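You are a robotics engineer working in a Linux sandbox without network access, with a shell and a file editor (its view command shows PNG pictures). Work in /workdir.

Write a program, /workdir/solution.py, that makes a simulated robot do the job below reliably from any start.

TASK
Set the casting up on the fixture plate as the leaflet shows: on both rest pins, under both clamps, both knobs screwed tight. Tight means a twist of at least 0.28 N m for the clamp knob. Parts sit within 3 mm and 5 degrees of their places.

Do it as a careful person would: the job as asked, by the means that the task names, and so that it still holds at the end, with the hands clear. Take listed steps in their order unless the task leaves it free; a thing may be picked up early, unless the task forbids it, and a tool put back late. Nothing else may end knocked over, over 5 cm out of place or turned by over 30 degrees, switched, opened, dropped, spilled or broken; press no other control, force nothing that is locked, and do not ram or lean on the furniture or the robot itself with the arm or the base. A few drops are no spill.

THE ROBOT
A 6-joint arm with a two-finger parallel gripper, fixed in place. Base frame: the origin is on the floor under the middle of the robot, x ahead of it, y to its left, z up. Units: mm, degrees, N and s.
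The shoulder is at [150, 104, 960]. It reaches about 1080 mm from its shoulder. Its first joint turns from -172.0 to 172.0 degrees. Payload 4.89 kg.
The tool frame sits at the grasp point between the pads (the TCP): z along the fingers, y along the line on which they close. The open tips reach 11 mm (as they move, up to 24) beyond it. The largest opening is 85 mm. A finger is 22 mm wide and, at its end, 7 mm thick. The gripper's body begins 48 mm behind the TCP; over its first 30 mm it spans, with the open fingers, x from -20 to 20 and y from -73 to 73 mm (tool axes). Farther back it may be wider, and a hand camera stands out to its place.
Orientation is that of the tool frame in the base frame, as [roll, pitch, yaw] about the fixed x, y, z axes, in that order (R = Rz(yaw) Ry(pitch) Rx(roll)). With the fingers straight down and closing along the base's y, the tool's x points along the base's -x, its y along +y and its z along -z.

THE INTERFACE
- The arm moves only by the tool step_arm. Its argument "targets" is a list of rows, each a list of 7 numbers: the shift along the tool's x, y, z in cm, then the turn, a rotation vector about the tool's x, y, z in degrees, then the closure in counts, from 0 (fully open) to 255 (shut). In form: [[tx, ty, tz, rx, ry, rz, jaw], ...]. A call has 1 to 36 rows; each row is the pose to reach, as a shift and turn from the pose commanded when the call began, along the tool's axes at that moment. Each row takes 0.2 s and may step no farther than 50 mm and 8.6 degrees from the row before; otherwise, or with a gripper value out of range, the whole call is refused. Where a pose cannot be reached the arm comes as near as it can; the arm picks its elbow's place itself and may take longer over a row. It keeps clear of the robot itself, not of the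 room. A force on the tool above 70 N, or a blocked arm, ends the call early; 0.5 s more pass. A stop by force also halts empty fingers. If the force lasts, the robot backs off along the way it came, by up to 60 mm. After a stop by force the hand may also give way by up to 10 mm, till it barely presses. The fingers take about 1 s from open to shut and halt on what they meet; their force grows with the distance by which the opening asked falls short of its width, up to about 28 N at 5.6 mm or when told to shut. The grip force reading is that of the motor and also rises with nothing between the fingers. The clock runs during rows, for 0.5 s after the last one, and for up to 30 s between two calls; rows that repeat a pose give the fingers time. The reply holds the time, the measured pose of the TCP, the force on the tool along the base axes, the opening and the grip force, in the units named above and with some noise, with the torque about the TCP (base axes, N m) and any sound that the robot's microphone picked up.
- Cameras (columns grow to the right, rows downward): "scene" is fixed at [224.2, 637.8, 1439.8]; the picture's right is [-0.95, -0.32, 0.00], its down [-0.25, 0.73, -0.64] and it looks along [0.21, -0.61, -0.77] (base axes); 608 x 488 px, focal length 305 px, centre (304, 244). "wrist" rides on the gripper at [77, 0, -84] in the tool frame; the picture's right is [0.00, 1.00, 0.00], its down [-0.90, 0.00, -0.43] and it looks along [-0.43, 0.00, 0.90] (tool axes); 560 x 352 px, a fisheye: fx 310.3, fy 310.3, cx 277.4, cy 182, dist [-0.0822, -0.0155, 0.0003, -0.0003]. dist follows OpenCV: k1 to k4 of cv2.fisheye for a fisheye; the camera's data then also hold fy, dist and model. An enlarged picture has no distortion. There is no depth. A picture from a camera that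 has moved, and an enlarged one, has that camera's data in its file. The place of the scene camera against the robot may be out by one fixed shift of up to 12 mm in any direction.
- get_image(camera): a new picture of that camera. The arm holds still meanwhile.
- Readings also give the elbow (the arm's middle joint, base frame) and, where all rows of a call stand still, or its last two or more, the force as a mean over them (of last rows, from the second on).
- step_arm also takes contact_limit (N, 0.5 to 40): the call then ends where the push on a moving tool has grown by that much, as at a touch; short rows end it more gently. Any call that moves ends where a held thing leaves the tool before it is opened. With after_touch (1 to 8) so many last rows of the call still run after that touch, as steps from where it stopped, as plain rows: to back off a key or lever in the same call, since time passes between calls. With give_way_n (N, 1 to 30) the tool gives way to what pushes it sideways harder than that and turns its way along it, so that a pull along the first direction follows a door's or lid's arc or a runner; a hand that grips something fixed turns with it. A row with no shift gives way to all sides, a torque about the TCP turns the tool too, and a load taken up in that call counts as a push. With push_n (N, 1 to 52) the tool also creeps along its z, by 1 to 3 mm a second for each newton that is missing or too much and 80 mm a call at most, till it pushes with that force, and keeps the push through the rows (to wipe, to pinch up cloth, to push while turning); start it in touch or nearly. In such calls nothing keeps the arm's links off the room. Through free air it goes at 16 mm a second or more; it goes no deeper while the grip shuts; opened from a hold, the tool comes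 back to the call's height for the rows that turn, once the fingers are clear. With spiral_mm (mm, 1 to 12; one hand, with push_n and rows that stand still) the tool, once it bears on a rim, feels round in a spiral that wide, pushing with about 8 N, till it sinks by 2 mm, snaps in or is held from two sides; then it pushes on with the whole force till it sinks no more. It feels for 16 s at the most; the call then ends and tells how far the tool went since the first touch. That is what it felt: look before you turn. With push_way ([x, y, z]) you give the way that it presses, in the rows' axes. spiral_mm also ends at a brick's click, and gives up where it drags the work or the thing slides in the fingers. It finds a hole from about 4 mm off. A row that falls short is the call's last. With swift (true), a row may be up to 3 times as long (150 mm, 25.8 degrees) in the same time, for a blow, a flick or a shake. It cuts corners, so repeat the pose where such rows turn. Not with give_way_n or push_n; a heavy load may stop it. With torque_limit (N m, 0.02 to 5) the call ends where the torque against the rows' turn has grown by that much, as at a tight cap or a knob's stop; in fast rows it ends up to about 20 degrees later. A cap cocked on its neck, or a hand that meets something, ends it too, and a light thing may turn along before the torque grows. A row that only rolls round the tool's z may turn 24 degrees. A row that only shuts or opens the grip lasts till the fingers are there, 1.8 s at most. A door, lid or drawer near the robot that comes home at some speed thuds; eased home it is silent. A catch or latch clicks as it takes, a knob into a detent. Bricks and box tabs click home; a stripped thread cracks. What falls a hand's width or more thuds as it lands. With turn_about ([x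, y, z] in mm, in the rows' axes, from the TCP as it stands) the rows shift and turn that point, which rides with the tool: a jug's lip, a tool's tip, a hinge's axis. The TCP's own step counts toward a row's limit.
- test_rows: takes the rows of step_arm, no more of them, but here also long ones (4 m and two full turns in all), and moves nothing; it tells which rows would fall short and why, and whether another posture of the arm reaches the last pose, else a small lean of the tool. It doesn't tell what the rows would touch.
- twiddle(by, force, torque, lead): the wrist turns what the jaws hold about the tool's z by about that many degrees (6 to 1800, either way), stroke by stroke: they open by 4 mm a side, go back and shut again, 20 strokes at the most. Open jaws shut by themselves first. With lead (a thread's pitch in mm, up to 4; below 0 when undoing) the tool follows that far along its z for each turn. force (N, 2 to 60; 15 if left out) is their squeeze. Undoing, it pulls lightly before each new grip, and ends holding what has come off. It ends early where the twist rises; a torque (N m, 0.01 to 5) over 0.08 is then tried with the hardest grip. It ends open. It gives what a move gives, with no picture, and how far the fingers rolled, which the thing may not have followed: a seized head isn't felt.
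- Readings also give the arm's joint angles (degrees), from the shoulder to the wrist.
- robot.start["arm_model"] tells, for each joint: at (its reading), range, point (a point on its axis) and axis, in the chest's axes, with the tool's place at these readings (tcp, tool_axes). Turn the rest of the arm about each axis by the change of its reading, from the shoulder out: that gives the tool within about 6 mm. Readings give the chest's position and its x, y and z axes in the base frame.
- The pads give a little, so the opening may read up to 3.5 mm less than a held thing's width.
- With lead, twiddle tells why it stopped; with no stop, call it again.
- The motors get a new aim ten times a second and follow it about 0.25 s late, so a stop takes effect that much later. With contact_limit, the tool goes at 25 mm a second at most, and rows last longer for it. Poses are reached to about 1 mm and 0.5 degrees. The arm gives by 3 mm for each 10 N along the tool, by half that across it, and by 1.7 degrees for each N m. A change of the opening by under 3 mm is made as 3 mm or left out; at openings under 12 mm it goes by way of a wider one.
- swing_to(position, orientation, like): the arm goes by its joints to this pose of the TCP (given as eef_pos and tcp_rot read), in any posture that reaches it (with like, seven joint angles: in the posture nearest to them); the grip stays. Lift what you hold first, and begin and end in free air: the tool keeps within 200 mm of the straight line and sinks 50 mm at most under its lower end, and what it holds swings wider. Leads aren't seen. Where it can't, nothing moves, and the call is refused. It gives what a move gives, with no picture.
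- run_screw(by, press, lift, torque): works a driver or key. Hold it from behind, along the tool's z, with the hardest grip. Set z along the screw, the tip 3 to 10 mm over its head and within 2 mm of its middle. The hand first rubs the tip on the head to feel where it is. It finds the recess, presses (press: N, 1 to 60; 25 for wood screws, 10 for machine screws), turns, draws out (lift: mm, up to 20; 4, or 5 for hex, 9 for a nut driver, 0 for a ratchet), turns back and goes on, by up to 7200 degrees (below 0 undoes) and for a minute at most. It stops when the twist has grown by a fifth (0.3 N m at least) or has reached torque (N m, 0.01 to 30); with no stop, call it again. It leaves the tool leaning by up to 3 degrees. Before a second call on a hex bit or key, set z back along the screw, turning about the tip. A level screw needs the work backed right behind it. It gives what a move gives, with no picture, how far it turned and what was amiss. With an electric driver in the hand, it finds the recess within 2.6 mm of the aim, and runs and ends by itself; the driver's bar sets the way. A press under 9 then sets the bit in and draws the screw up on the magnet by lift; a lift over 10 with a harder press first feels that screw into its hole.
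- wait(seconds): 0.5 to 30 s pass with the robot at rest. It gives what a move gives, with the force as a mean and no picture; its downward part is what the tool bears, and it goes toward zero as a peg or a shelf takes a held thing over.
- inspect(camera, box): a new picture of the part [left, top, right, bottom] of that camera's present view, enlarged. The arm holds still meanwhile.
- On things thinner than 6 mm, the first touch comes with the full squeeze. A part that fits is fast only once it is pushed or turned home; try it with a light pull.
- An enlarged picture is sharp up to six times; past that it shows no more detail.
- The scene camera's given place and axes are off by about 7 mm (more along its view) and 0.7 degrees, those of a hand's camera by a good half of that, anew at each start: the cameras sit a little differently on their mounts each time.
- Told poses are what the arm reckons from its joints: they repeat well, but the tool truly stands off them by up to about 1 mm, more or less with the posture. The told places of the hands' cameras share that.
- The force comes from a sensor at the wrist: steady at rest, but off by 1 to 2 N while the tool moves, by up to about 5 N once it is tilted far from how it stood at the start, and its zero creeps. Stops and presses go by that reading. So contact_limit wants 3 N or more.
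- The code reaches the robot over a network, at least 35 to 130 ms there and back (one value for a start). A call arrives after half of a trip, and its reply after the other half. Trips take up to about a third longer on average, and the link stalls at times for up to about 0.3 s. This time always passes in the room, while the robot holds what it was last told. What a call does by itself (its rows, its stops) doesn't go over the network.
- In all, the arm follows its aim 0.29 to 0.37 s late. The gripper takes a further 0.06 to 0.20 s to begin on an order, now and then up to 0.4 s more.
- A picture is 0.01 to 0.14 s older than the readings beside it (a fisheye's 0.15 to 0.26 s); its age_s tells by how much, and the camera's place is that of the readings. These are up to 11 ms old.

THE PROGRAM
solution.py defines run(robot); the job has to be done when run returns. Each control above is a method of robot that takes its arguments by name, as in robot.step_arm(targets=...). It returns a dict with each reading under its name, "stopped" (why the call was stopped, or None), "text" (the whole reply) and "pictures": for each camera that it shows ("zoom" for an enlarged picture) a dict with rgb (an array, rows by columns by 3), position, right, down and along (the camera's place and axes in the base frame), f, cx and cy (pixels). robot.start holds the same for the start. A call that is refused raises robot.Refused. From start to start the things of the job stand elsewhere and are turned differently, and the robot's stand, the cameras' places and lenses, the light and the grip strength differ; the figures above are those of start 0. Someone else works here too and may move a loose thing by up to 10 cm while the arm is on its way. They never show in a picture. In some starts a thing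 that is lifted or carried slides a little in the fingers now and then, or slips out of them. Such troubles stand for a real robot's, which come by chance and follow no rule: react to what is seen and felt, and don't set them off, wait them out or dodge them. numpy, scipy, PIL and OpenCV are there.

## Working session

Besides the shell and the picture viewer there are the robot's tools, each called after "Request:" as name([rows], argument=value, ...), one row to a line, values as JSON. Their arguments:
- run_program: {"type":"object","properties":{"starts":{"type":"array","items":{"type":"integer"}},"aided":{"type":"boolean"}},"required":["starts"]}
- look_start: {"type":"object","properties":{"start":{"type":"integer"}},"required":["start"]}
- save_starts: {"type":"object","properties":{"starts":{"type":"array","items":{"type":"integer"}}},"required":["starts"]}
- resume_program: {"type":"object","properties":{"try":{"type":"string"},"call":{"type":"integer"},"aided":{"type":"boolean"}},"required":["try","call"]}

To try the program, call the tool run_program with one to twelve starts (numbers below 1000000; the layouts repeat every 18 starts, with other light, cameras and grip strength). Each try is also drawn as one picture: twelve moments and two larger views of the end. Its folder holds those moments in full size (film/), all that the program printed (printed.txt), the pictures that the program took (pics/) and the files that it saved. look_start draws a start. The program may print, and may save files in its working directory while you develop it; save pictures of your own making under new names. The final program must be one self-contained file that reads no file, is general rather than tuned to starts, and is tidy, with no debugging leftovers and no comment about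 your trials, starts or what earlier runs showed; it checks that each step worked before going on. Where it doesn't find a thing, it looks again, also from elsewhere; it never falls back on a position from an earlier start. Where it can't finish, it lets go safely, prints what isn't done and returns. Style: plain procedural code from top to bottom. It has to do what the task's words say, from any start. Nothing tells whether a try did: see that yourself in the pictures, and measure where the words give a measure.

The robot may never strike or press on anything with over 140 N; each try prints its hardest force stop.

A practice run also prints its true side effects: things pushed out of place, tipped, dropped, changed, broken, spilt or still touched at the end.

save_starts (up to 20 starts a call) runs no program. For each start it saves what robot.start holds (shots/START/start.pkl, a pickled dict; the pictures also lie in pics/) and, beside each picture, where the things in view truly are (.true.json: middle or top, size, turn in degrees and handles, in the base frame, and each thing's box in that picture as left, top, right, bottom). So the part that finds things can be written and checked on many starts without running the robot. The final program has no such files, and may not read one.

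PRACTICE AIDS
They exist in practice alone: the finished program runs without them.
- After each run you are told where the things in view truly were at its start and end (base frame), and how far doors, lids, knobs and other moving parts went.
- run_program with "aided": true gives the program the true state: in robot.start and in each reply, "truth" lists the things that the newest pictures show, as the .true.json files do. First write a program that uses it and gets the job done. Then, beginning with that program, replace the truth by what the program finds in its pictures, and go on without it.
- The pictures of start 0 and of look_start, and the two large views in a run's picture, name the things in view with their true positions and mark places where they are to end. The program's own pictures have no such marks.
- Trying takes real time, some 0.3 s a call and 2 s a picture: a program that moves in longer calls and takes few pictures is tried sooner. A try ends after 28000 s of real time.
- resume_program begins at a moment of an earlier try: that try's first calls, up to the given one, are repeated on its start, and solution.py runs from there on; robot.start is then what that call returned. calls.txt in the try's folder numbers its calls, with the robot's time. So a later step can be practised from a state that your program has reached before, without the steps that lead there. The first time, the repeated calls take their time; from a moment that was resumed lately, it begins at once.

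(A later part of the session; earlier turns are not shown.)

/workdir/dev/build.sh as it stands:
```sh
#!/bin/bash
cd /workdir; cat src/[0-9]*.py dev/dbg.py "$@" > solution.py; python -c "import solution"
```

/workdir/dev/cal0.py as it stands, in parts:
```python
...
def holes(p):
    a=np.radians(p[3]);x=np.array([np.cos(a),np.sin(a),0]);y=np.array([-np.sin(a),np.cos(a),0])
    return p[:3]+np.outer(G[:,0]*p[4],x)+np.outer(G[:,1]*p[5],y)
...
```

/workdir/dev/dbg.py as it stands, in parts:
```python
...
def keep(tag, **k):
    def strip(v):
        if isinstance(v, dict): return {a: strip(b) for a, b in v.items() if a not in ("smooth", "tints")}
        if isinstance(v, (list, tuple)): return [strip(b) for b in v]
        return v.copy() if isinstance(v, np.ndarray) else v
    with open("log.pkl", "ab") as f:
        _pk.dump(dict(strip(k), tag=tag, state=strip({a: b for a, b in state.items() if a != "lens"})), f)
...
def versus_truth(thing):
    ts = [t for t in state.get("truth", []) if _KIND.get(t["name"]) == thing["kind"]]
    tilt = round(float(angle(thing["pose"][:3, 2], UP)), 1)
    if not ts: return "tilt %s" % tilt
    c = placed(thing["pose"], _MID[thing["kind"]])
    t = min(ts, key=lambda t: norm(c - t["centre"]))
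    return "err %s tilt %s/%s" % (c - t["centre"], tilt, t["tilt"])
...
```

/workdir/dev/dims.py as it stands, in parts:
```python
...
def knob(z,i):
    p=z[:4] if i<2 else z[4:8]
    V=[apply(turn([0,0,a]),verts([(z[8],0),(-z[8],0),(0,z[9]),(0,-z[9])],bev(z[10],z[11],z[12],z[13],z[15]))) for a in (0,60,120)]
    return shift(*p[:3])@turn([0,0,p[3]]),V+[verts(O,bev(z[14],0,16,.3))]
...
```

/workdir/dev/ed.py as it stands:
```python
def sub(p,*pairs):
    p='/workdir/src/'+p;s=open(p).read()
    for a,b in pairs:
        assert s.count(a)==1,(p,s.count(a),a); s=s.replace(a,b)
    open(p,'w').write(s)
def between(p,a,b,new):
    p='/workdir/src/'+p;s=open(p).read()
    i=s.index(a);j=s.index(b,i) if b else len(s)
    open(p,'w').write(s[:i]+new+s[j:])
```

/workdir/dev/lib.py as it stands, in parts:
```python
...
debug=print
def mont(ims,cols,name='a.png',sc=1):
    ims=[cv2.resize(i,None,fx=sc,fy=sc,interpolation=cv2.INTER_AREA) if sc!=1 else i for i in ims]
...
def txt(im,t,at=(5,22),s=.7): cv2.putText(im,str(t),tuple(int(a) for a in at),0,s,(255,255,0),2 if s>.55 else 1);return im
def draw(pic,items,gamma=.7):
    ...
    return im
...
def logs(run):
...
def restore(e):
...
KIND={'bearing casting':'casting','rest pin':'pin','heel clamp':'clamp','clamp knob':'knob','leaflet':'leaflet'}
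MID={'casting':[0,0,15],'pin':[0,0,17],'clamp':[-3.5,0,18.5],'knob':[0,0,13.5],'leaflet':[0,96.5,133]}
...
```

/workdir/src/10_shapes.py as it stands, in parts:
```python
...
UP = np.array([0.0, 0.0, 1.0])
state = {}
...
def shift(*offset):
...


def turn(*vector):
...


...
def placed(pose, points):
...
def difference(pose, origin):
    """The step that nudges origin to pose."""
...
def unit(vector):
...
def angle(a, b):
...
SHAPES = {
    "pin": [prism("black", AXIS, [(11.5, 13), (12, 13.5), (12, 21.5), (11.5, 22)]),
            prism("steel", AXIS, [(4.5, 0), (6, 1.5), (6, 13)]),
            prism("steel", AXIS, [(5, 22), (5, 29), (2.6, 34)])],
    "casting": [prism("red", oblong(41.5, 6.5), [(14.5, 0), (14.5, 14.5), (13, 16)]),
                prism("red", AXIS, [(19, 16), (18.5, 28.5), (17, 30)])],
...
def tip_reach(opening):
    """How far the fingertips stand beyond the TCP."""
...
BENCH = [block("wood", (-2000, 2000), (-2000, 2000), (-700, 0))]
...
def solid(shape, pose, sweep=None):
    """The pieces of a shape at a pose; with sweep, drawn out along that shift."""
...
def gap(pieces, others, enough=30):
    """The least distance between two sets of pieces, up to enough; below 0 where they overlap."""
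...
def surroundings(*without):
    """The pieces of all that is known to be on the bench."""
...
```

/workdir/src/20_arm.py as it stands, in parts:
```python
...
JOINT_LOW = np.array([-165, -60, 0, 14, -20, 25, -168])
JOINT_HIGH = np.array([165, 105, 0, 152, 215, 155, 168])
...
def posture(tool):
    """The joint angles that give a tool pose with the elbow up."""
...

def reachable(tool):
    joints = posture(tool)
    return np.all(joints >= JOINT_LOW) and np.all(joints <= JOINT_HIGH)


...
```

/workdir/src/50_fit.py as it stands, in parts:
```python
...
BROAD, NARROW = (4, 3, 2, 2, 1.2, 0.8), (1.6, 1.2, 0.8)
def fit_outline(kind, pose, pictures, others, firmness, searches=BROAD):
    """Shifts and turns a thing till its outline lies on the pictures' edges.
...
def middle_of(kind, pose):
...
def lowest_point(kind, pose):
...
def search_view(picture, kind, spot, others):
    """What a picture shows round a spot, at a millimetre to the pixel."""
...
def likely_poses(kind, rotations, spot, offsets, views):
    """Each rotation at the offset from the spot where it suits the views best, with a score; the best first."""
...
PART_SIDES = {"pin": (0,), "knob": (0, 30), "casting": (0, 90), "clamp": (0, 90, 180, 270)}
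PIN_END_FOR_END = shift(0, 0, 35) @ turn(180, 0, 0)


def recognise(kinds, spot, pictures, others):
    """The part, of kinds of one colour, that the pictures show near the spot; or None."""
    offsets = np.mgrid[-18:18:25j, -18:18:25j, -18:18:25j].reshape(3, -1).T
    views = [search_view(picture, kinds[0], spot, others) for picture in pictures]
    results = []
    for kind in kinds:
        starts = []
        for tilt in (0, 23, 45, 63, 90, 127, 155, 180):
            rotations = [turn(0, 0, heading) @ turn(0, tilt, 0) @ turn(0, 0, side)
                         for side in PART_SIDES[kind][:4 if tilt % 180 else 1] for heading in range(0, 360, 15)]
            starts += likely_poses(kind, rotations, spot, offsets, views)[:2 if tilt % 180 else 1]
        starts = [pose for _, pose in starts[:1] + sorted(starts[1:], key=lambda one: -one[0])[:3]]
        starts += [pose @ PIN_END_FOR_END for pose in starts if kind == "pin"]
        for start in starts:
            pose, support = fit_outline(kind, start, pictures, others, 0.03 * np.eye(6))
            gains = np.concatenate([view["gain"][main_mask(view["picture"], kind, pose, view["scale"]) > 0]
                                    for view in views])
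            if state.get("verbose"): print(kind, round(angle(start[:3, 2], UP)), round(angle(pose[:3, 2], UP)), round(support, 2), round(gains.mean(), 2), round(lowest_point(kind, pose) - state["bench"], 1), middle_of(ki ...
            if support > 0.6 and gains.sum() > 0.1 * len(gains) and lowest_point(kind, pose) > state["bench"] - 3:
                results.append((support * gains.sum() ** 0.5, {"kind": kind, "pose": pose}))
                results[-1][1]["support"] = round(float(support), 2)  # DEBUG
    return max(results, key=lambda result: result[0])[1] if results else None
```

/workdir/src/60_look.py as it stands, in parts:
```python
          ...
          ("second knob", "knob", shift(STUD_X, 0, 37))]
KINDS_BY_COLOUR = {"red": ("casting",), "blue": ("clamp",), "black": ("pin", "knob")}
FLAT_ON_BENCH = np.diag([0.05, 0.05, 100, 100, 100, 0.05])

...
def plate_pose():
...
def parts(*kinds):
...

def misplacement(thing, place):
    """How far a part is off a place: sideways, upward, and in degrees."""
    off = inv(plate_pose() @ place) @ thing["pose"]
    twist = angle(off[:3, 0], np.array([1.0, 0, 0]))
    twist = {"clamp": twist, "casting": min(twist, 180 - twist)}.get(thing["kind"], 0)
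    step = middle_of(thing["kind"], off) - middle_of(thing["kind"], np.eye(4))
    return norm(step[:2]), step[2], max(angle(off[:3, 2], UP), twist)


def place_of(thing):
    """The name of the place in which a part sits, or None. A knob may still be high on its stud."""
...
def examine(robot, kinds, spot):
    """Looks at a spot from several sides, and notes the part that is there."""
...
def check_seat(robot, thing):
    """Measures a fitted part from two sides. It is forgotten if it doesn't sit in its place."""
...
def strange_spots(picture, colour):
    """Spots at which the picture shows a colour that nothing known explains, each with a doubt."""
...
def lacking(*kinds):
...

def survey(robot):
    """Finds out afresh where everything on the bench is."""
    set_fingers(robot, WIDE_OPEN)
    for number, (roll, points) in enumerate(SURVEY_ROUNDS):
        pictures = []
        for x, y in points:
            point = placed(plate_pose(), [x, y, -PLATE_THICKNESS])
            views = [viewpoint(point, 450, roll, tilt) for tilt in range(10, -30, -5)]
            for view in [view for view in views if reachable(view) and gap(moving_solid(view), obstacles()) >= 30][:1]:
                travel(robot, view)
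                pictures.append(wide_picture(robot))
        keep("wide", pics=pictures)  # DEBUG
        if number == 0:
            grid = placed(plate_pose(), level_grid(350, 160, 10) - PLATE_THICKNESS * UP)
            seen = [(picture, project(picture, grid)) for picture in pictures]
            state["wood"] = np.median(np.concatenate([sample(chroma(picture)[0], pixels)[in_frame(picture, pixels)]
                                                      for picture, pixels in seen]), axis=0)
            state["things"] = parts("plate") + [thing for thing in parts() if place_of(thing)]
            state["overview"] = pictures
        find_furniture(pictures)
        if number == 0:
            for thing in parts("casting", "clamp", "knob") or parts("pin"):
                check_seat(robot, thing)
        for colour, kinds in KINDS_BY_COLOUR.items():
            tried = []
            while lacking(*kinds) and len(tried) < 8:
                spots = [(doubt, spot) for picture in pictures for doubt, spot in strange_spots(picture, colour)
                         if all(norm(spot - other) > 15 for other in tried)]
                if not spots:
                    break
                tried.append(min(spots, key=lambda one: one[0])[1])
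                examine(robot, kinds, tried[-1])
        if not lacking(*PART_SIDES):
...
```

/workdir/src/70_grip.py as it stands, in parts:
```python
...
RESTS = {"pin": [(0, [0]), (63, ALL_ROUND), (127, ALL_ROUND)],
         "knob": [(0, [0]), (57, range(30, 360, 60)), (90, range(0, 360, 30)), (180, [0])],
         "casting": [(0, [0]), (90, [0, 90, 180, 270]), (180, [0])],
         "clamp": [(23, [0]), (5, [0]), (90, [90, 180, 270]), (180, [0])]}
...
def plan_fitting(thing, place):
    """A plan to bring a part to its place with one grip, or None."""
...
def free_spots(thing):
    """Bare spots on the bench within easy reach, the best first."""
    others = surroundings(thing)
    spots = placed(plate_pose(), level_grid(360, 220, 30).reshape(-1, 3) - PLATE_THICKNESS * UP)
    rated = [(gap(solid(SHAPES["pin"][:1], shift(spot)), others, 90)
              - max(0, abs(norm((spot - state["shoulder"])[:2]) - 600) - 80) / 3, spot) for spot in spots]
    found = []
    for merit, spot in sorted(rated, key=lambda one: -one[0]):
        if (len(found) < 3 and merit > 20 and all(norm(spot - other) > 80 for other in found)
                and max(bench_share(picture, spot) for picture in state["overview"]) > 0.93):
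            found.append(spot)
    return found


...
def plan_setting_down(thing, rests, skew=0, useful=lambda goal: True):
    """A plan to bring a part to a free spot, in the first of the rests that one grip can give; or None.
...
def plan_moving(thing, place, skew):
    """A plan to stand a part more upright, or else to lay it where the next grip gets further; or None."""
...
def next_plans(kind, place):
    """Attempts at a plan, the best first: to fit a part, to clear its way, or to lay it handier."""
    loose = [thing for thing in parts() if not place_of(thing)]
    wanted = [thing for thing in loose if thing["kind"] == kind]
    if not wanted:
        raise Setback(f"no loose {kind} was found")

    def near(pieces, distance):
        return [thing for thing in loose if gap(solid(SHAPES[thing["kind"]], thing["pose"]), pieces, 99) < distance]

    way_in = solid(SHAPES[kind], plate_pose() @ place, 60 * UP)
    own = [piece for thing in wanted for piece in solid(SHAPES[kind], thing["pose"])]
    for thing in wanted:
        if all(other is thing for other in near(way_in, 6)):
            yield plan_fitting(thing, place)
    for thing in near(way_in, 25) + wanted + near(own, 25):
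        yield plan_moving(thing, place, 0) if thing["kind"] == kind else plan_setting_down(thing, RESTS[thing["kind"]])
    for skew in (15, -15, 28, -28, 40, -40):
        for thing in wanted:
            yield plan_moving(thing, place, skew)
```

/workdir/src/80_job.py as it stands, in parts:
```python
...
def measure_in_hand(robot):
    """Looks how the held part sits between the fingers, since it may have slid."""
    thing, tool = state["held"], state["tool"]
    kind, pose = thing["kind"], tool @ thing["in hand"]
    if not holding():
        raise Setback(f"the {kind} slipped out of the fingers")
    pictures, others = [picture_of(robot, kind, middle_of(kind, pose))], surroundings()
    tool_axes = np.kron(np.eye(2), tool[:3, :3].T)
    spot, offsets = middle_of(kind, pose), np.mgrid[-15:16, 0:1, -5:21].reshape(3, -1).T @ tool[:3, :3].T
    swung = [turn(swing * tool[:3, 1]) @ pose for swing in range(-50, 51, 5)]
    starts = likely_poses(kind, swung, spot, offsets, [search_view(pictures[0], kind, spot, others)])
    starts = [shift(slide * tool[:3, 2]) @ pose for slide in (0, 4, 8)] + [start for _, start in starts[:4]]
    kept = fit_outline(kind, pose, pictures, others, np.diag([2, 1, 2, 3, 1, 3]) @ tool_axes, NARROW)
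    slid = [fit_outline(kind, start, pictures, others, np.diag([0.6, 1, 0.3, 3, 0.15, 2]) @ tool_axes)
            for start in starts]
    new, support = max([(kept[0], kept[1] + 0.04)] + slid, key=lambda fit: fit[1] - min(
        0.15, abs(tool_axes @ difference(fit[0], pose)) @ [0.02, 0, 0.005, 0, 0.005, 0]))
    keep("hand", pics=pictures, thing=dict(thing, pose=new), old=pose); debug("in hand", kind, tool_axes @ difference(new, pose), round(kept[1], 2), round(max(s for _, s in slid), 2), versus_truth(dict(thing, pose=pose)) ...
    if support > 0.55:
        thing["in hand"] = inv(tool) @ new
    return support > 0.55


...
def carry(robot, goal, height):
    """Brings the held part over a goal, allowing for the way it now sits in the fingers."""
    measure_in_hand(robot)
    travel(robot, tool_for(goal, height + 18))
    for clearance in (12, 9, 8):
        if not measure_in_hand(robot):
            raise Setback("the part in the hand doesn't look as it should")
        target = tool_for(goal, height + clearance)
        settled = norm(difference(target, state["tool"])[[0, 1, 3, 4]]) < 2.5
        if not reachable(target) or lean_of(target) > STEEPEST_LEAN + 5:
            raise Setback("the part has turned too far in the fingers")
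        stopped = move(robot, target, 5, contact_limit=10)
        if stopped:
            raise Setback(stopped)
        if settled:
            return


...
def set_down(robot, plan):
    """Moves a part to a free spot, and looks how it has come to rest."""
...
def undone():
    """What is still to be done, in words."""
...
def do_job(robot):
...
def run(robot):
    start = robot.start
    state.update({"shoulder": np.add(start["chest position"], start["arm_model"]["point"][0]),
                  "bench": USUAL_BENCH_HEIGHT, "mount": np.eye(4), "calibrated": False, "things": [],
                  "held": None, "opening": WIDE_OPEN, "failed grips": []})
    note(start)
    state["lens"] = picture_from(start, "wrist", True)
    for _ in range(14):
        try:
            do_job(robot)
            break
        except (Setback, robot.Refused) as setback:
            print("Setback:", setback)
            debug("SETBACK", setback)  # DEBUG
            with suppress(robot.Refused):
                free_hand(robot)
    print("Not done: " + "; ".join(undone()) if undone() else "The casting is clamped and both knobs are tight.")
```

View /workdir/dev/a.png

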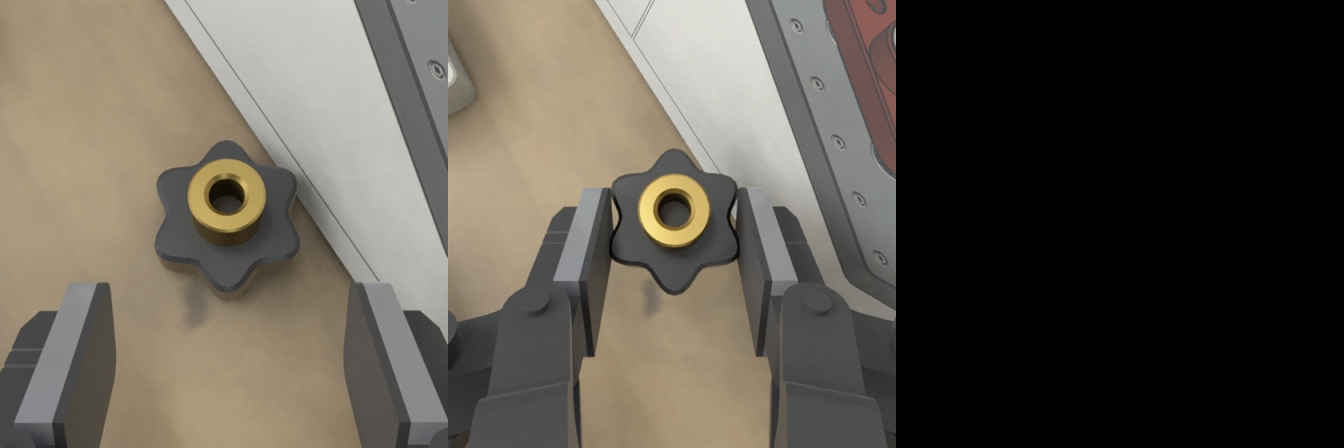

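```bash
cd /workdir/dev && python - <<'E'
from ed import *
sub('20_arm.py',('''def reachable(tool):
    joints = posture(tool)
    return np.all(joints >= JOINT_LOW) and np.all(joints <= JOINT_HIGH)''','''def reachable(tool, slack=0):
    joints = posture(tool)
    return np.all(joints >= JOINT_LOW - slack) and np.all(joints <= JOINT_HIGH + slack)'''))
sub('50_fit.py',('''def recognise(kinds''','''def credibility(kind, pose, others):
    """A weight that is lower for a part that would float, or stick in something. Steel sits in holes."""
    own, others = solid(SHAPES[kind], pose), others + solid(BENCH, shift(0, 0, state["bench"]))
    bodies = [[piece for piece in pieces if piece["colour"] != "steel"] for pieces in (own, others)]
    return 0.75 if gap(own, others) > 3.5 or gap(*bodies) < -3.5 else 1


def recognise(kinds'''),
('''                results.append((support * gains.sum() ** 0.5, {"kind": kind, "pose": pose}))''',
'''                score = support * gains.sum() ** 0.5 * credibility(kind, pose, others)
                results.append((score, {"kind": kind, "pose": pose}))'''))
sub('60_look.py',('''        if number == 0:
            for thing in parts("casting", "clamp", "knob") or parts("pin"):
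                check_seat(robot, thing)
        for colour, kinds in KINDS_BY_COLOUR.items():
            tried = []
            while lacking(*kinds) and len(tried) < 8:
                spots = [(doubt, spot) for picture in pictures for doubt, spot in strange_spots(picture, colour)
                         if all(norm(spot - other) > 15 for other in tried)]
                if not spots:
                    break
                tried.append(min(spots, key=lambda one: one[0])[1])
                examine(robot, kinds, tried[-1])
''','''        for thing in parts("casting", "clamp", "knob") if number == 0 else ():
            check_seat(robot, thing)
        find_parts(robot, pictures, "red", ("casting",))
        find_parts(robot, pictures, "blue", ("clamp",))
        for thing in parts("pin") if number == 0 else ():
            if not any(gap_between(thing, other) < 30 for other in parts("casting", "clamp")):
                check_seat(robot, thing)
        find_parts(robot, pictures, "black", ("pin", "knob"))
'''),
('''def survey(robot):''','''def find_parts(robot, pictures, colour, kinds):
    """Examines the spots of a colour in the pictures, the clearest first, while parts of it are lacking."""
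    tried = []
    while lacking(*kinds) and len(tried) < 8:
        spots = [(doubt, spot) for picture in pictures for doubt, spot in strange_spots(picture, colour)
                 if all(norm(spot - other) > 15 for other in tried)]
        if not spots:
            return
        tried.append(min(spots, key=lambda one: one[0])[1])
        examine(robot, kinds, tried[-1])


def survey(robot):'''),
('''KINDS_BY_COLOUR = {"red": ("casting",), "blue": ("clamp",), "black": ("pin", "knob")}
''',''),
('''def misplacement(''','''def gap_between(thing, other):
    return gap(*(solid(SHAPES[one["kind"]], one["pose"]) for one in (thing, other)))


def misplacement('''))
sub('60_look.py',('''            if not any(gap_between(thing, other) < 30 for other in parts("casting", "clamp")):''','''            if parts("casting") and gap_between(thing, parts("casting")[0]) > 25:'''))
sub('70_grip.py',('''    rated = [(gap(solid(SHAPES["pin"][:1], shift(spot)), others, 90)
              - max(0, abs(norm((spot - state["shoulder"])[:2]) - 600) - 80) / 3, spot) for spot in spots]''',
'''    rated = [(gap(solid(SHAPES["pin"][:1], shift(spot)), others, 90)
              - abs(placed(inv(plate_pose()), spot)) @ [0.03, 0.12, 0]
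              - max(0, abs(norm((spot - state["shoulder"])[:2]) - 600) - 80) / 3, spot) for spot in spots]'''))
between('70_grip.py','''
    def near(pieces, distance):''','''    for skew in (15''','''    way_in = solid(SHAPES[kind], plate_pose() @ place, 60 * UP)

    def in_the_way(distance):
        return [thing for thing in loose if gap(solid(SHAPES[thing["kind"]], thing["pose"]), way_in) < distance]

    for thing in wanted:
        if all(other is thing for other in in_the_way(6)):
            yield plan_fitting(thing, place)
    neighbours = [thing for thing in loose
                  if thing["kind"] != kind and any(gap_between(thing, other) < 25 for other in wanted)]
    for thing in in_the_way(25) + wanted + neighbours:
        yield plan_moving(thing, place, 0) if thing["kind"] == kind else plan_setting_down(thing, RESTS[thing["kind"]])
''')
sub('80_job.py',("range(-50, 51, 5)]","range(-100, 101, 5)]"),
("if not reachable(target) or lean_of","if not reachable(target, 5) or lean_of"),
('''    if support > 0.55:
        thing["in hand"] = inv(tool) @ new
    return support > 0.55''','''    if support > 0.58:
        thing["in hand"] = inv(tool) @ new
    return support > 0.58'''),
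('''    for _ in range(14):
        try:
            do_job(robot)
            break
        except (Setback, robot.Refused) as setback:
            print("Setback:", setback)
''','''    setbacks = []
    while len(setbacks) < 4 or (len(setbacks) < 24 and len(set(setbacks[-4:])) > 1):
        try:
            do_job(robot)
            break
        except (Setback, robot.Refused) as setback:
            print("Setback:", setback)
            setbacks.append((str(setback), len(undone())))
'''))
E
cat > t_hand.py <<'E'
from lib import *
import lib
lib.keep=lambda *a,**k:None
def vt(thing):
    ts=[t for t in state['truth'] if KIND.get(t['name'])==thing['kind']];c=placed(thing['pose'],MID[thing['kind']])
    t=min(ts,key=lambda t:norm(c-t['centre']));return np.r_[c-t['centre'],angle(thing['pose'][:3,2],UP)-t['tilt']]
lib.versus_truth=vt
out=[];lib.debug=lambda *a:out.append(a)
ims=[]
for r in sys.argv[1:]:
    for e in logs(r):
        if e['tag']!='hand':continue
        ps=restore(e)
        e0=vt(dict(e['thing'],pose=e['old']))
        if norm(e0[:3])<3.2 and abs(e0[3])<3: continue
        lib.picture_of=lambda *a:ps[0]
        t0=time.time();ok=measure_in_hand(None);o=out[-1]
        bad=not ok or norm(o[-1][:3])>2.4 or abs(o[-1][3])>2.5 or max(o[3:5])<.72
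        if bad: print(r[-11:],state['reply']['time'],*o[1:],round(time.time()-t0)); ims.append(draw(ps[0],[(o[1],state['tool']@state['held']['in hand'])]))
print(len(out))
if ims:mont(ims,4,sc=.8)
E
python t_hand.py ../runs/01[356]_*
```

```text
/013_start6 298.7 clamp [ 0.64  0.1   2.27  0.02 -2.76 -0.02] 0.23 0.64 [-2.77  2.94  5.83 -6.8 ] [-1.75  1.79  3.71 -4.13] 0
015_start49 354.6 casting [ 1.83 -0.59  5.11 -0.01 18.93 -0.  ] 0.31 0.71 [ -3.15   0.18   6.74 -18.57] [-0.03 -0.12  0.85 -0.49] 0Traceback (most recent call last):
  File "/workdir/dev/t_hand.py", line 14, in <module>
    e0=vt(dict(e['thing'],pose=e['old']))
  File "/workdir/dev/t_hand.py", line 6, in vt
    t=min(ts,key=lambda t:norm(c-t['centre']));return np.r_[c-t['centre'],angle(thing['pose'][:3,2],UP)-t['tilt']]
ValueError: min() iterable argument is empty
```

View /workdir/dev/a.png

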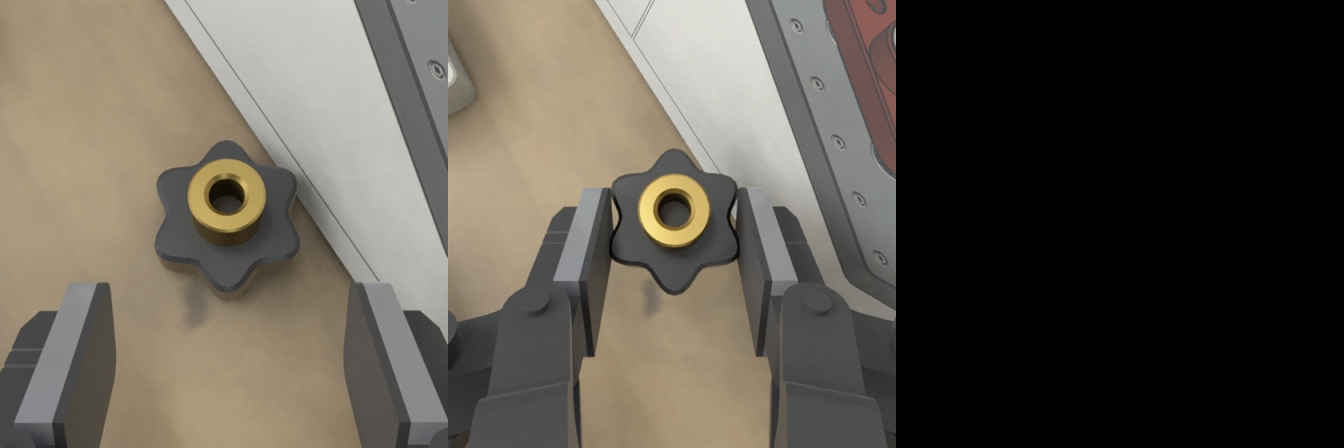

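```bash
cd /workdir/dev && sed -i 's/^    t=min(ts,key/    if not ts: return np.zeros(4)\n    t=min(ts,key/' t_hand.py && python t_hand.py ../runs/01[356]_*
```

```text
/013_start6 298.7 clamp [ 0.64  0.1   2.27  0.02 -2.76 -0.02] 0.23 0.64 [-2.77  2.94  5.83 -6.8 ] [-1.75  1.79  3.71 -4.13] 0
015_start49 354.6 casting [ 1.83 -0.59  5.11 -0.01 18.93 -0.  ] 0.31 0.71 [ -3.15   0.18   6.74 -18.57] [-0.03 -0.12  0.85 -0.49] 0
016_start60 994.6 casting [-11.77   0.75  -1.87  -0.13  53.73   0.13] 0.06 0.55 [ 2.5  -6.52 10.18 68.05] [  0.83  -5.25 -10.66 121.79] 0
016_start60 1003.6 casting [-4.69  0.56 -0.03 -0.27 54.51  0.37] 0.23 0.53 [ -5.73  -0.29   0.96 -23.9 ] [10.37  0.28 -2.69 30.46] 0
14
```

View /workdir/dev/a.png

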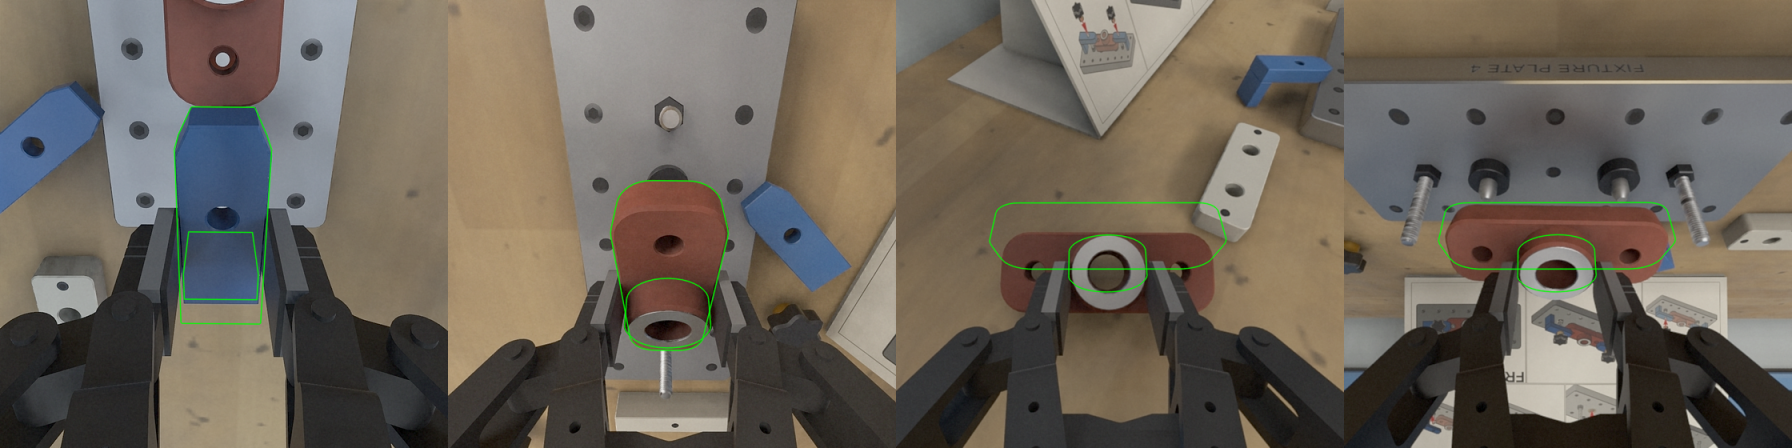

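```bash
cd /workdir/dev && python - <<'E'
from lib import *
def vt(thing):
    ts=[t for t in state['truth'] if KIND.get(t['name'])==thing['kind']];c=placed(thing['pose'],MID[thing['kind']])
    t=min(ts,key=lambda t:norm(c-t['centre']));return np.r_[c-t['centre'],angle(thing['pose'][:3,2],UP)-t['tilt']]
for r,t in(('013_start6',298.7),('016_start60',994.6),('016_start60',1003.6)):
    e=[e for e in logs('../runs/'+r) if e['tag']=='hand' and e['state']['reply']['time']<t+.1][-1]
    pictures=restore(e);others=surroundings()
    thing, tool = state["held"], state["tool"]
    kind, pose = thing["kind"], tool @ thing["in hand"]
    tool_axes = np.kron(np.eye(2), tool[:3, :3].T)
    spot, offsets = middle_of(kind, pose), np.mgrid[-20:21, 0:1, -10:21].reshape(3, -1).T @ tool[:3, :3].T
    swung = [turn(swing * tool[:3, 1]) @ pose for swing in range(-100, 101, 5)]
    starts = likely_poses(kind, swung, spot, offsets, [search_view(pictures[0], kind, spot, others)])
    print(r,t)
    for sc,s in starts[:12]:
        p,su=fit_outline(kind, s, pictures, others, np.diag([0.6, 1, 0.3, 3, 0.15, 2]) @ tool_axes)
        print(round(sc,2),round((tool_axes@difference(s,pose))[4]),tool[:3,:3].T@(middle_of(kind,s)-spot),round(su,2),vt(dict(kind=kind,pose=p)))
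E
```

```text
013_start6 298.7
1.07 10 [-9.  0. 19.] 0.5 [-6.36  7.63 -9.07 -1.29]
1.06 5 [-8.  0. 20.] 0.43 [ -7.09   8.58 -10.7   -2.64]
1.05 15 [-12.  -0.  20.] 0.38 [ -6.37   8.03 -12.04   0.93]
0.96 0 [-9.  0. 19.] 0.43 [ -8.29  10.17 -13.38  -4.99]
0.96 20 [-15.  -0.  20.] 0.36 [ -6.39   7.95 -11.59   0.67]
0.93 -5 [-11.   0.  20.] 0.35 [ -9.85  12.67 -17.22  -5.2 ]
0.92 -10 [-11.   0.  20.] 0.17 [-10.71  13.01 -12.16   3.66]
0.9 -20 [-9.  0. 19.] 0.32 [-11.19  13.61  -9.76  13.58]
0.9 -15 [-11.   0.  20.] 0.22 [-11.11  13.69 -11.3   10.51]
0.9 -25 [-11.   0.  20.] 0.17 [-13.33  14.93 -12.36  18.38]
0.89 -30 [-11.   0.  20.] 0.18 [-14.07  15.71 -11.82  23.05]
0.88 25 [-7. -0. 20.] 0.72 [-2.86  2.95 -1.04  4.61]
016_start60 994.6
0.49 40 [-13.   0.   8.] 0.52 [  0.89  -5.74 -10.06 118.81]
0.47 45 [-15.  -0.   7.] 0.52 [  0.89  -5.45 -10.71 121.1 ]
0.44 50 [-20.  -0.  13.] 0.47 [  1.71  -6.34 -15.07 126.38]
0.43 10 [-19.  -0.   5.] 0.52 [-0.93 -1.51 -7.49 65.63]
0.43 35 [-12.  -0.   8.] 0.46 [  1.06  -5.71  -9.32 117.06]
0.41 75 [-20.  -0.   1.] 0.62 [  0.24  -2.68 -13.63 149.22]
0.39 30 [-12.   0.   8.] 0.52 [  2.    -6.47  -9.98 114.78]
0.38 15 [-18.  -0.   6.] 0.48 [-0.91 -1.36 -7.08 66.28]
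0.37 80 [-20.   0.   1.] 0.63 [  0.43  -2.94 -14.23 150.83]
0.37 -20 [-20.  -0.  -4.] 0.52 [-3.57  2.94 -2.27 42.  ]
0.37 25 [-14.  -0.   7.] 0.39 [ 0.07 -1.58 -3.47 77.79]
0.37 70 [-20.  -0.   3.] 0.62 [  0.06  -2.55 -13.22 147.71]
016_start60 1003.6
0.7 35 [-5. -0. 11.] 0.47 [ 6.35 -0.57 -5.41 15.41]
0.68 45 [-8. -0. 10.] 0.41 [ 7.61 -0.58 -5.96 16.09]
0.66 50 [-9. -0. 10.] 0.53 [10.37  0.28 -2.69 30.46]
0.65 30 [-6.  0. 11.] 0.41 [ 3.87  0.03 -0.77 -5.1 ]
0.64 40 [-6.  0. 11.] 0.46 [ 6.84 -0.59 -5.64 15.63]
0.61 10 [  6.  -0. -10.] 0.39 [-15.15   0.28   6.17  -9.85]
0.6 25 [-8. -0. 10.] 0.43 [ 6.   -0.04 -0.47 -2.95]
0.59 -45 [-17.  -0.  19.] 0.47 [14.44  0.07 -3.64 23.48]
0.59 -5 [-14.   0.  19.] 0.28 [ 21.73  -0.84  -9.58 -14.49]
0.59 20 [-14.   0.  19.] 0.34 [ 15.09  -0.77  -3.86 -10.01]
0.58 70 [-12.   0.  20.] 0.31 [ 15.41  -1.23 -11.33  57.12]
0.57 0 [-8. -0. 10.] 0.83 [-0.74 -0.19  0.76 -5.09]
```

```bash
cd /workdir/dev && python - <<'E'
from ed import *
between('80_job.py','    spot, offsets = middle_of(kind, pose), np.mgrid','    kept = fit_outline','''    pads = shift(placed(tool, [0, 0, tip_reach(state["reply"]["grip_width"]) - 7]))
    down = unit(np.cross(tool[:3, 1], np.cross(tool[:3, 1], UP)))
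    starts = [shift(slide * down) @ pads @ turn(swing * tool[:3, 1]) @ inv(pads) @ pose
              for slide in (0, 4, 8) for swing in range(-90, 91, 6)]
''')
E
sed -i 's/if norm(e0\[:3\])<3.2 and abs(e0\[3\])<3: continue/if norm(e0[:3])<3.2 and abs(e0[3])<3 and int(state["reply"]["time"])%5: continue/' t_hand.py;  time python t_hand.py ../runs/01[356]_*
```

```text
/013_start2 554.4 knob [ 2.02 -0.01  3.76  0.01  3.08 -0.07] 0.23 0.98 [ 0.61 -0.41  5.25  0.32] [ 0.91 -1.66  1.47  3.13] 3
015_start40 285.8 pin [-1.95  0.02  1.14 -0.01 -3.96 -0.  ] 0.83 0.95 [-0.49  0.05 -0.63  0.22] [-0.36  0.82 -1.81  4.17] 2
016_start60 1003.6 casting [ -8.91   0.21   5.1   -0.06 -20.8    0.73] 0.23 0.89 [ -5.73  -0.29   0.96 -23.9 ] [-0.82 -0.14  0.69 -3.15] 2
110
real	3m35.549s
user	3m31.822s
sys	0m3.759s
```

```bash
cd /workdir/dev && python - <<'E'
from ed import *
between('80_job.py','    starts = [shift(slide * down)','    if support > 0.58','''    new, support = fit_outline(kind, pose, pictures, others, np.diag([2, 1, 2, 3, 1, 3]) @ tool_axes, NARROW)
    fits, sliding = [(new, support + 0.04)], np.diag([0.6, 1, 0.3, 3, 0.15, 2]) @ tool_axes
    for swing in sorted(range(-90, 91, 6), key=abs):
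        swung = pads @ turn(swing * tool[:3, 1]) @ inv(pads) @ pose
        fits += [fit_outline(kind, shift(slide * down) @ swung, pictures, others, sliding) for slide in (0, 4, 8)]
        if max(support for _, support in fits) > 0.82:
            break
    new, support = max(fits, key=lambda fit: fit[1] - min(
        0.15, abs(tool_axes @ difference(fit[0], pose)) @ [0.02, 0, 0.005, 0, 0.01, 0]))
    keep("hand", pics=pictures, thing=dict(thing, pose=new), old=pose); debug("in hand", kind, tool_axes @ difference(new, pose), round(fits[0][1], 2), round(support, 2), versus_truth(dict(thing, pose=pose)), versus_truth(dict(thing, pose=new)))  # DEBUG
''')
E
sed -i 's/%5: continue/%2: continue/' t_hand.py;  time python t_hand.py ../runs/01[356]_*
cat > t_rec.py <<'E'
from lib import *
def vt(thing):
    ts=[t for t in state['truth'] if KIND.get(t['name'])==thing['kind']];c=placed(thing['pose'],MID[thing['kind']])
    if not ts: return np.ones(4)*99
    t=min(ts,key=lambda t:norm(c-t['centre']));return np.r_[c-t['centre'],angle(thing['pose'][:3,2],UP)-t['tilt']]
ims=[];n=0;seen=set()
for r in sys.argv[1:]:
    for e in logs(r):
        if e['tag']!='examine':continue
        n+=1
        state.update(e['state'])
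        near=[t for t in state['truth'] if KIND.get(t['name']) in e['kinds'] and norm(e['spot']-t['centre'])<22 and not any(norm(placed(k['pose'],MID[k['kind']])-t['centre'])<6 for k in parts())]
        if e['thing']:
            v=vt(e['thing'])
            if norm(v[:3])<3 and abs(v[3])<5: continue
        elif not near: continue
        key=(r,tuple((e['spot']/25).round()),bool(e['thing']))
        if key in seen: continue
        seen.add(key)
        ps=restore(e);th=recognise(e['kinds'],e['spot'],ps,surroundings())
        print(r[-11:],state['reply']['time'],placed(inv(plate_pose()),e['spot']).round(),[(t['name'],t['tilt']) for t in near],'was',e['thing'] and (e['thing']['kind'],vt(e['thing']).round(),e['thing']['support']),'now',th and (th['kind'],vt(th).round(),th['support'],credibility(th['kind'],th['pose'],surroundings())))
        ims.append(txt(draw(ps[0],[(th['kind'],th['pose'])] if th else []),r[-2:]+' %d'%state['reply']['time']))
print(n)
if ims:mont(ims[:24],6,sc=.6)
E
timeout 400 python t_rec.py ../runs/01[56]_*
```

```text
/013_start2 318.8 pin [-0.21  0.26 -0.12  0.03  0.11  0.  ] 0.85 0.85 [ 0.1  -0.69  0.31 -2.69] [ 0.42 -0.52  0.43 -2.78] 0
016_start55 1394.0 knob [-1.81 -0.    2.86 -0.   -1.21  0.01] 0.82 0.93 [-0.05  1.06 -0.03 -0.65] [-0.05 -0.28 -2.86 -1.86] 0
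016_start60 322.3 pin [-0.01 -0.21  0.03 -0.02 -0.06  0.  ] 0.73 0.73 [-0.88 -0.64  0.2  -2.96] [-1.07 -0.75  0.17 -2.9 ] 2
016_start60 994.6 casting [-28.82   0.45   1.4    0.03 -64.66   0.26] 0.1 0.96 [ 2.5  -6.52 10.18 68.05] [-1.11 -1.39 -1.01  3.39] 1
016_start60 1003.6 casting [ -8.91   0.21   5.1   -0.06 -20.8    0.73] 0.27 0.89 [ -5.73  -0.29   0.96 -23.9 ] [-0.82 -0.14  0.69 -3.15] 0
016_start60 1572.6 clamp [-0.85 -0.04  1.11 -0.01 -0.64 -0.1 ] 0.93 0.98 [-1.85 -0.94  0.25 -0.68] [-1.88 -1.59 -0.82 -0.1 ] 0
016_start61 464.1 pin [-1.44 -0.09  2.61  0.05 -1.38 -0.08] 0.82 0.88 [ 0.18 -0.35 -0.54 -0.56] [ 0.37 -0.51 -3.16 -1.92] 0
245
016_start54 1262.6 [18. 36. 14.] [] was ('pin', array([ -2.,  36., -13., 127.]), 0.75) now ('pin', array([ -2.,  36., -13., 127.]), 0.75, 0.75)
016_start54 1464.8 [290. 137.  -3.] [('clamp knob', 0)] was ('knob', array([-0.,  0.,  1.,  5.]), 0.72) now ('knob', array([-0.,  0.,  1.,  5.]), 0.72, 1)
016_start55 1332.9 [  10. -258.   -3.] [] was ('knob', array([99., 99., 99., 99.]), 0.84) now ('knob', array([99., 99., 99., 99.]), 0.84, 1)
016_start56 395.1 [ 249. -108.   -3.] [('heel clamp', 23)] was None now None
016_start57 1410.6 [ 6. 37. 17.] [] was ('pin', array([-30.,  32., -12., 121.]), 0.67) now ('pin', array([-30.,  32., -12., 121.]), 0.67, 0.75)
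016_start57 1723.0 [-20. 130.  -3.] [] was ('knob', array([99., 99., 99., 99.]), 0.81) now ('knob', array([99., 99., 99., 99.]), 0.81, 1)
016_start61 594.2 [-1. -3. 17.] [('bearing casting', 0)] was ('casting', array([ -0.,  -1., -16., 179.]), 0.91) now ('casting', array([ -0.,  -1., -16., 179.]), 0.91, 0.75)
2178
real	0m32.176s
user	0m29.514s
sys	0m2.699s
```

View /workdir/dev/a.png

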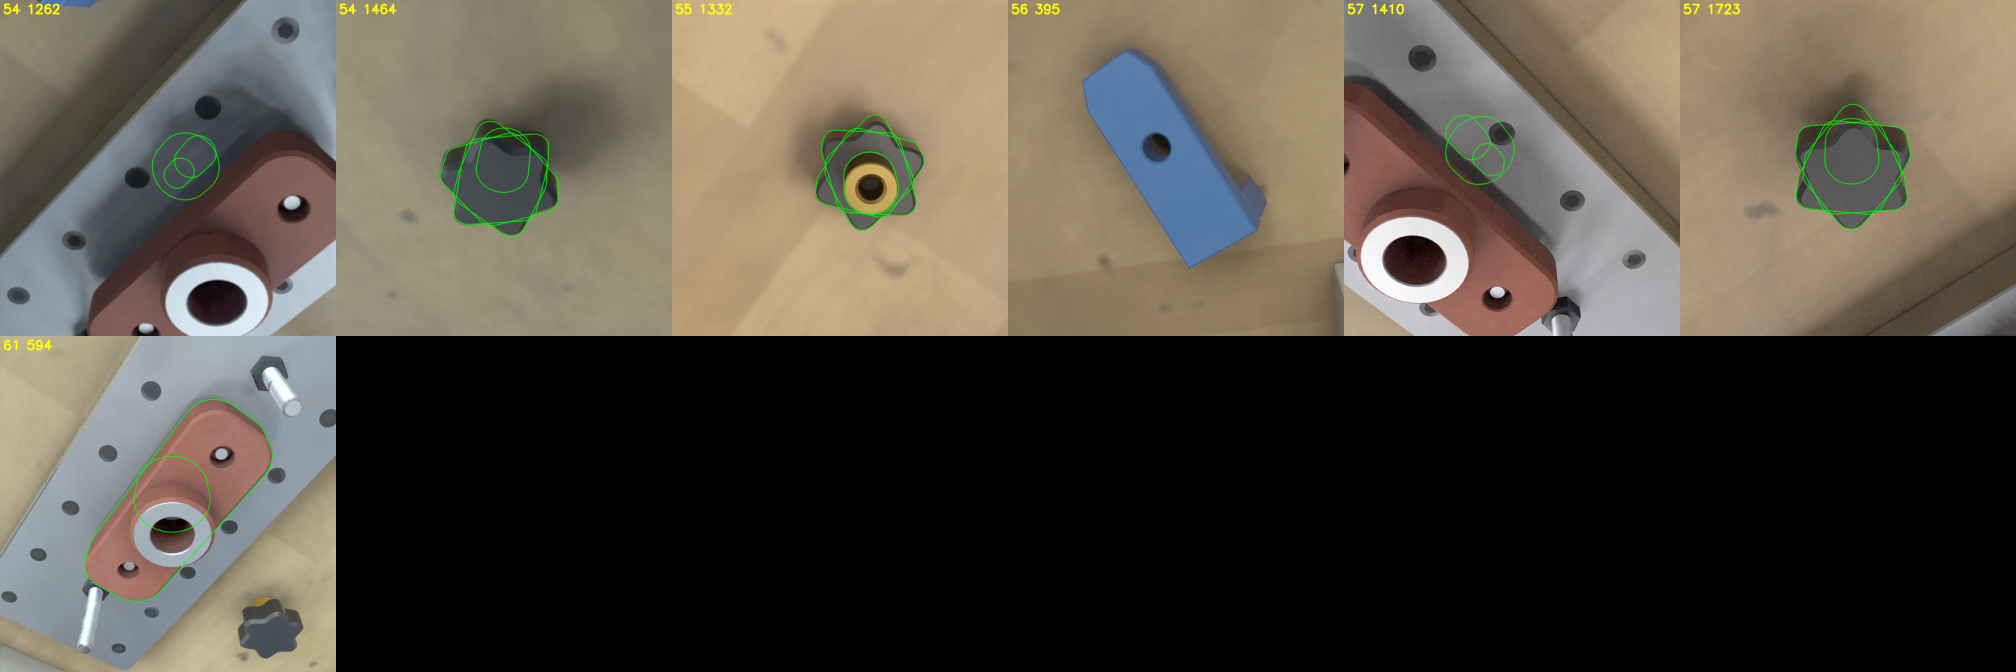

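```bash
cd /workdir/dev && python - <<'E'
from ed import *
between('50_fit.py','PIN_END_FOR_END =','def recognise','''

def credibility(kind, pose, others):
    """0 for a part that would stick in the plate or the bench, and below 1 for one that would float."""
    own, bench = solid(SHAPES[kind], pose), solid(BENCH, shift(0, 0, state["bench"]))
    body = [piece for piece in own if piece["colour"] != "steel"]
    if gap(own, bench) < -3 or gap(body, [piece for piece in others if piece["colour"] == "grey"]) < -3:
        return 0
    return 0.8 if gap(own, others + bench) > 3.5 else 1


''')
sub('50_fit.py',('''        starts += [pose @ PIN_END_FOR_END for pose in starts if kind == "pin"]
        for start in starts:''','''        middle = shift(SHAPES[kind][0]["middle"])
        for start in starts + [pose @ middle @ turn(180, 0, 0) @ inv(middle) for pose in starts]:'''),
('''len(gains) and lowest_point(kind, pose) > state["bench"] - 3:''','''len(gains) and credibility(kind, pose, others):'''))
E
cat > t_rec2.py <<'E'
from lib import *
def vt(thing):
    ts=[t for t in state['truth'] if KIND.get(t['name'])==thing['kind']];c=placed(thing['pose'],MID[thing['kind']])
    if not ts: return np.zeros(4)
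    t=min(ts,key=lambda t:norm(c-t['centre']));return np.r_[c-t['centre'],angle(thing['pose'][:3,2],UP)-t['tilt']]
n=0;seen=set()
for r in sys.argv[1:]:
    for e in logs(r):
        if e['tag']!='examine' or not e['thing']:continue
        key=(r,tuple((e['spot']/25).round()),bool(e['thing']))
        if key in seen: continue
        seen.add(key);n+=1
        ps=restore(e);th=recognise(e['kinds'],e['spot'],ps,surroundings())
        if not th or norm(vt(th)[:3])>3 or abs(vt(th)[3])>5: print(r[-11:],state['reply']['time'],'was',(e['thing']['kind'],vt(e['thing']).round(),e['thing']['support']),'now',th and (th['kind'],vt(th).round(),th['support']),flush=True)
print(n)
E
(timeout 570 python t_rec2.py ../runs/015_* > /tmp/a.txt 2>&1 & timeout 570 python t_rec2.py ../runs/016_* > /tmp/b.txt 2>&1; wait); cat /tmp/a.txt /tmp/b.txt; python - <<'E'
from lib import *
e=[e for e in logs('../runs/016_start56') if e['tag']=='examine' and e['state']['reply']['time']<395.2][-1]
ps=restore(e);state['verbose']=1;recognise(e['kinds'],e['spot'],ps,surroundings())
E
```

```text
95
016_start54 1262.6 was ('pin', array([ -2.,  36., -13., 127.]), 0.75) now None
016_start57 1410.6 was ('pin', array([-30.,  32., -12., 121.]), 0.67) now None
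122
clamp 0 19 0.57 0.72 -1.9 [-6.  -4.5 12. ]
clamp 155 155 0.58 0.77 -6.3 [ 3. -3. -9.]
clamp 23 20 0.47 0.82 -19.5 [-6.  -4.5 15. ]
clamp 23 27 0.59 0.78 -10.9 [-7.5 -7.5 15. ]
clamp 180 154 0.58 0.76 -7.0 [-6.  -4.5 12. ]
clamp 25 19 0.46 0.79 -14.6 [ 3. -3. -9.]
clamp 157 154 0.58 0.67 -8.4 [-6.  -4.5 15. ]
clamp 157 157 0.55 0.77 -5.7 [-7.5 -7.5 15. ]
```

```bash
cd /workdir/dev && cat > m_odd.py <<'E'
_fit_part = fit_part
_done = set()
def tighten(robot, knob, place): knob["stages done"] = 3
def fit_part(robot, kind, place):
    rng = state.setdefault("rng", np.random.default_rng(int(abs(plate_pose()[0, 3]) * 1000)))
    if place.tobytes() not in _done and kind != "pin":
        _done.add(place.tobytes())
        chains = {"casting": [[(90, [90, 270])], [(90, [90, 270])], [(90, [0, 180]), (180, [0])]],
                  "clamp": [[(90, [90, 270])]] if place[0, 3] < 0 else [[(90, [180]), (180, [0])]],
                  "knob": [[(90, [0, 60, 120, 180, 240, 300]), (180, [0])]] if place[0, 3] < 0 else [[(57, [30, 90, 150, 210, 270, 330])]]}[kind]
        for rest in chains[rng.integers(len(chains))]:
            loose = [t for t in parts(kind) if not place_of(t)]
            if not loose: break
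            plan = plan_setting_down(loose[-1], [rest])
            if not plan:
                th = loose[-1]
                def useful(goal):
                    p, th["pose"] = th["pose"], goal
                    r = plan_setting_down(th, [rest]); th["pose"] = p
                    return r
                tilt = angle(th["pose"][:3, 2], UP)
                plan = plan_setting_down(th, [min(RESTS[kind], key=lambda r: abs(r[0] - tilt))], 0, useful)
                if plan:
                    set_down(robot, plan)
                    plan = plan_setting_down([t for t in parts(kind) if not place_of(t)][-1], [rest])
            debug("MISCH lay", kind, rest, bool(plan))
            if plan: set_down(robot, plan)
        if kind != "casting" and place[0, 3] < 0:
            global plan_fitting, plan_moving
            real, real2 = plan_fitting, plan_moving
            other = [t for t in parts(kind) if not place_of(t)][0]
            plan_fitting = lambda t, p: None if t is other else real(t, p)
            plan_moving = lambda t, p, s: None if t is other else real2(t, p, s)
            try: return _fit_part(robot, kind, place)
            finally: plan_fitting, plan_moving = real, real2
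    _fit_part(robot, kind, place)
E
./build.sh dev/m_odd.py
```

```text
(no output)
```

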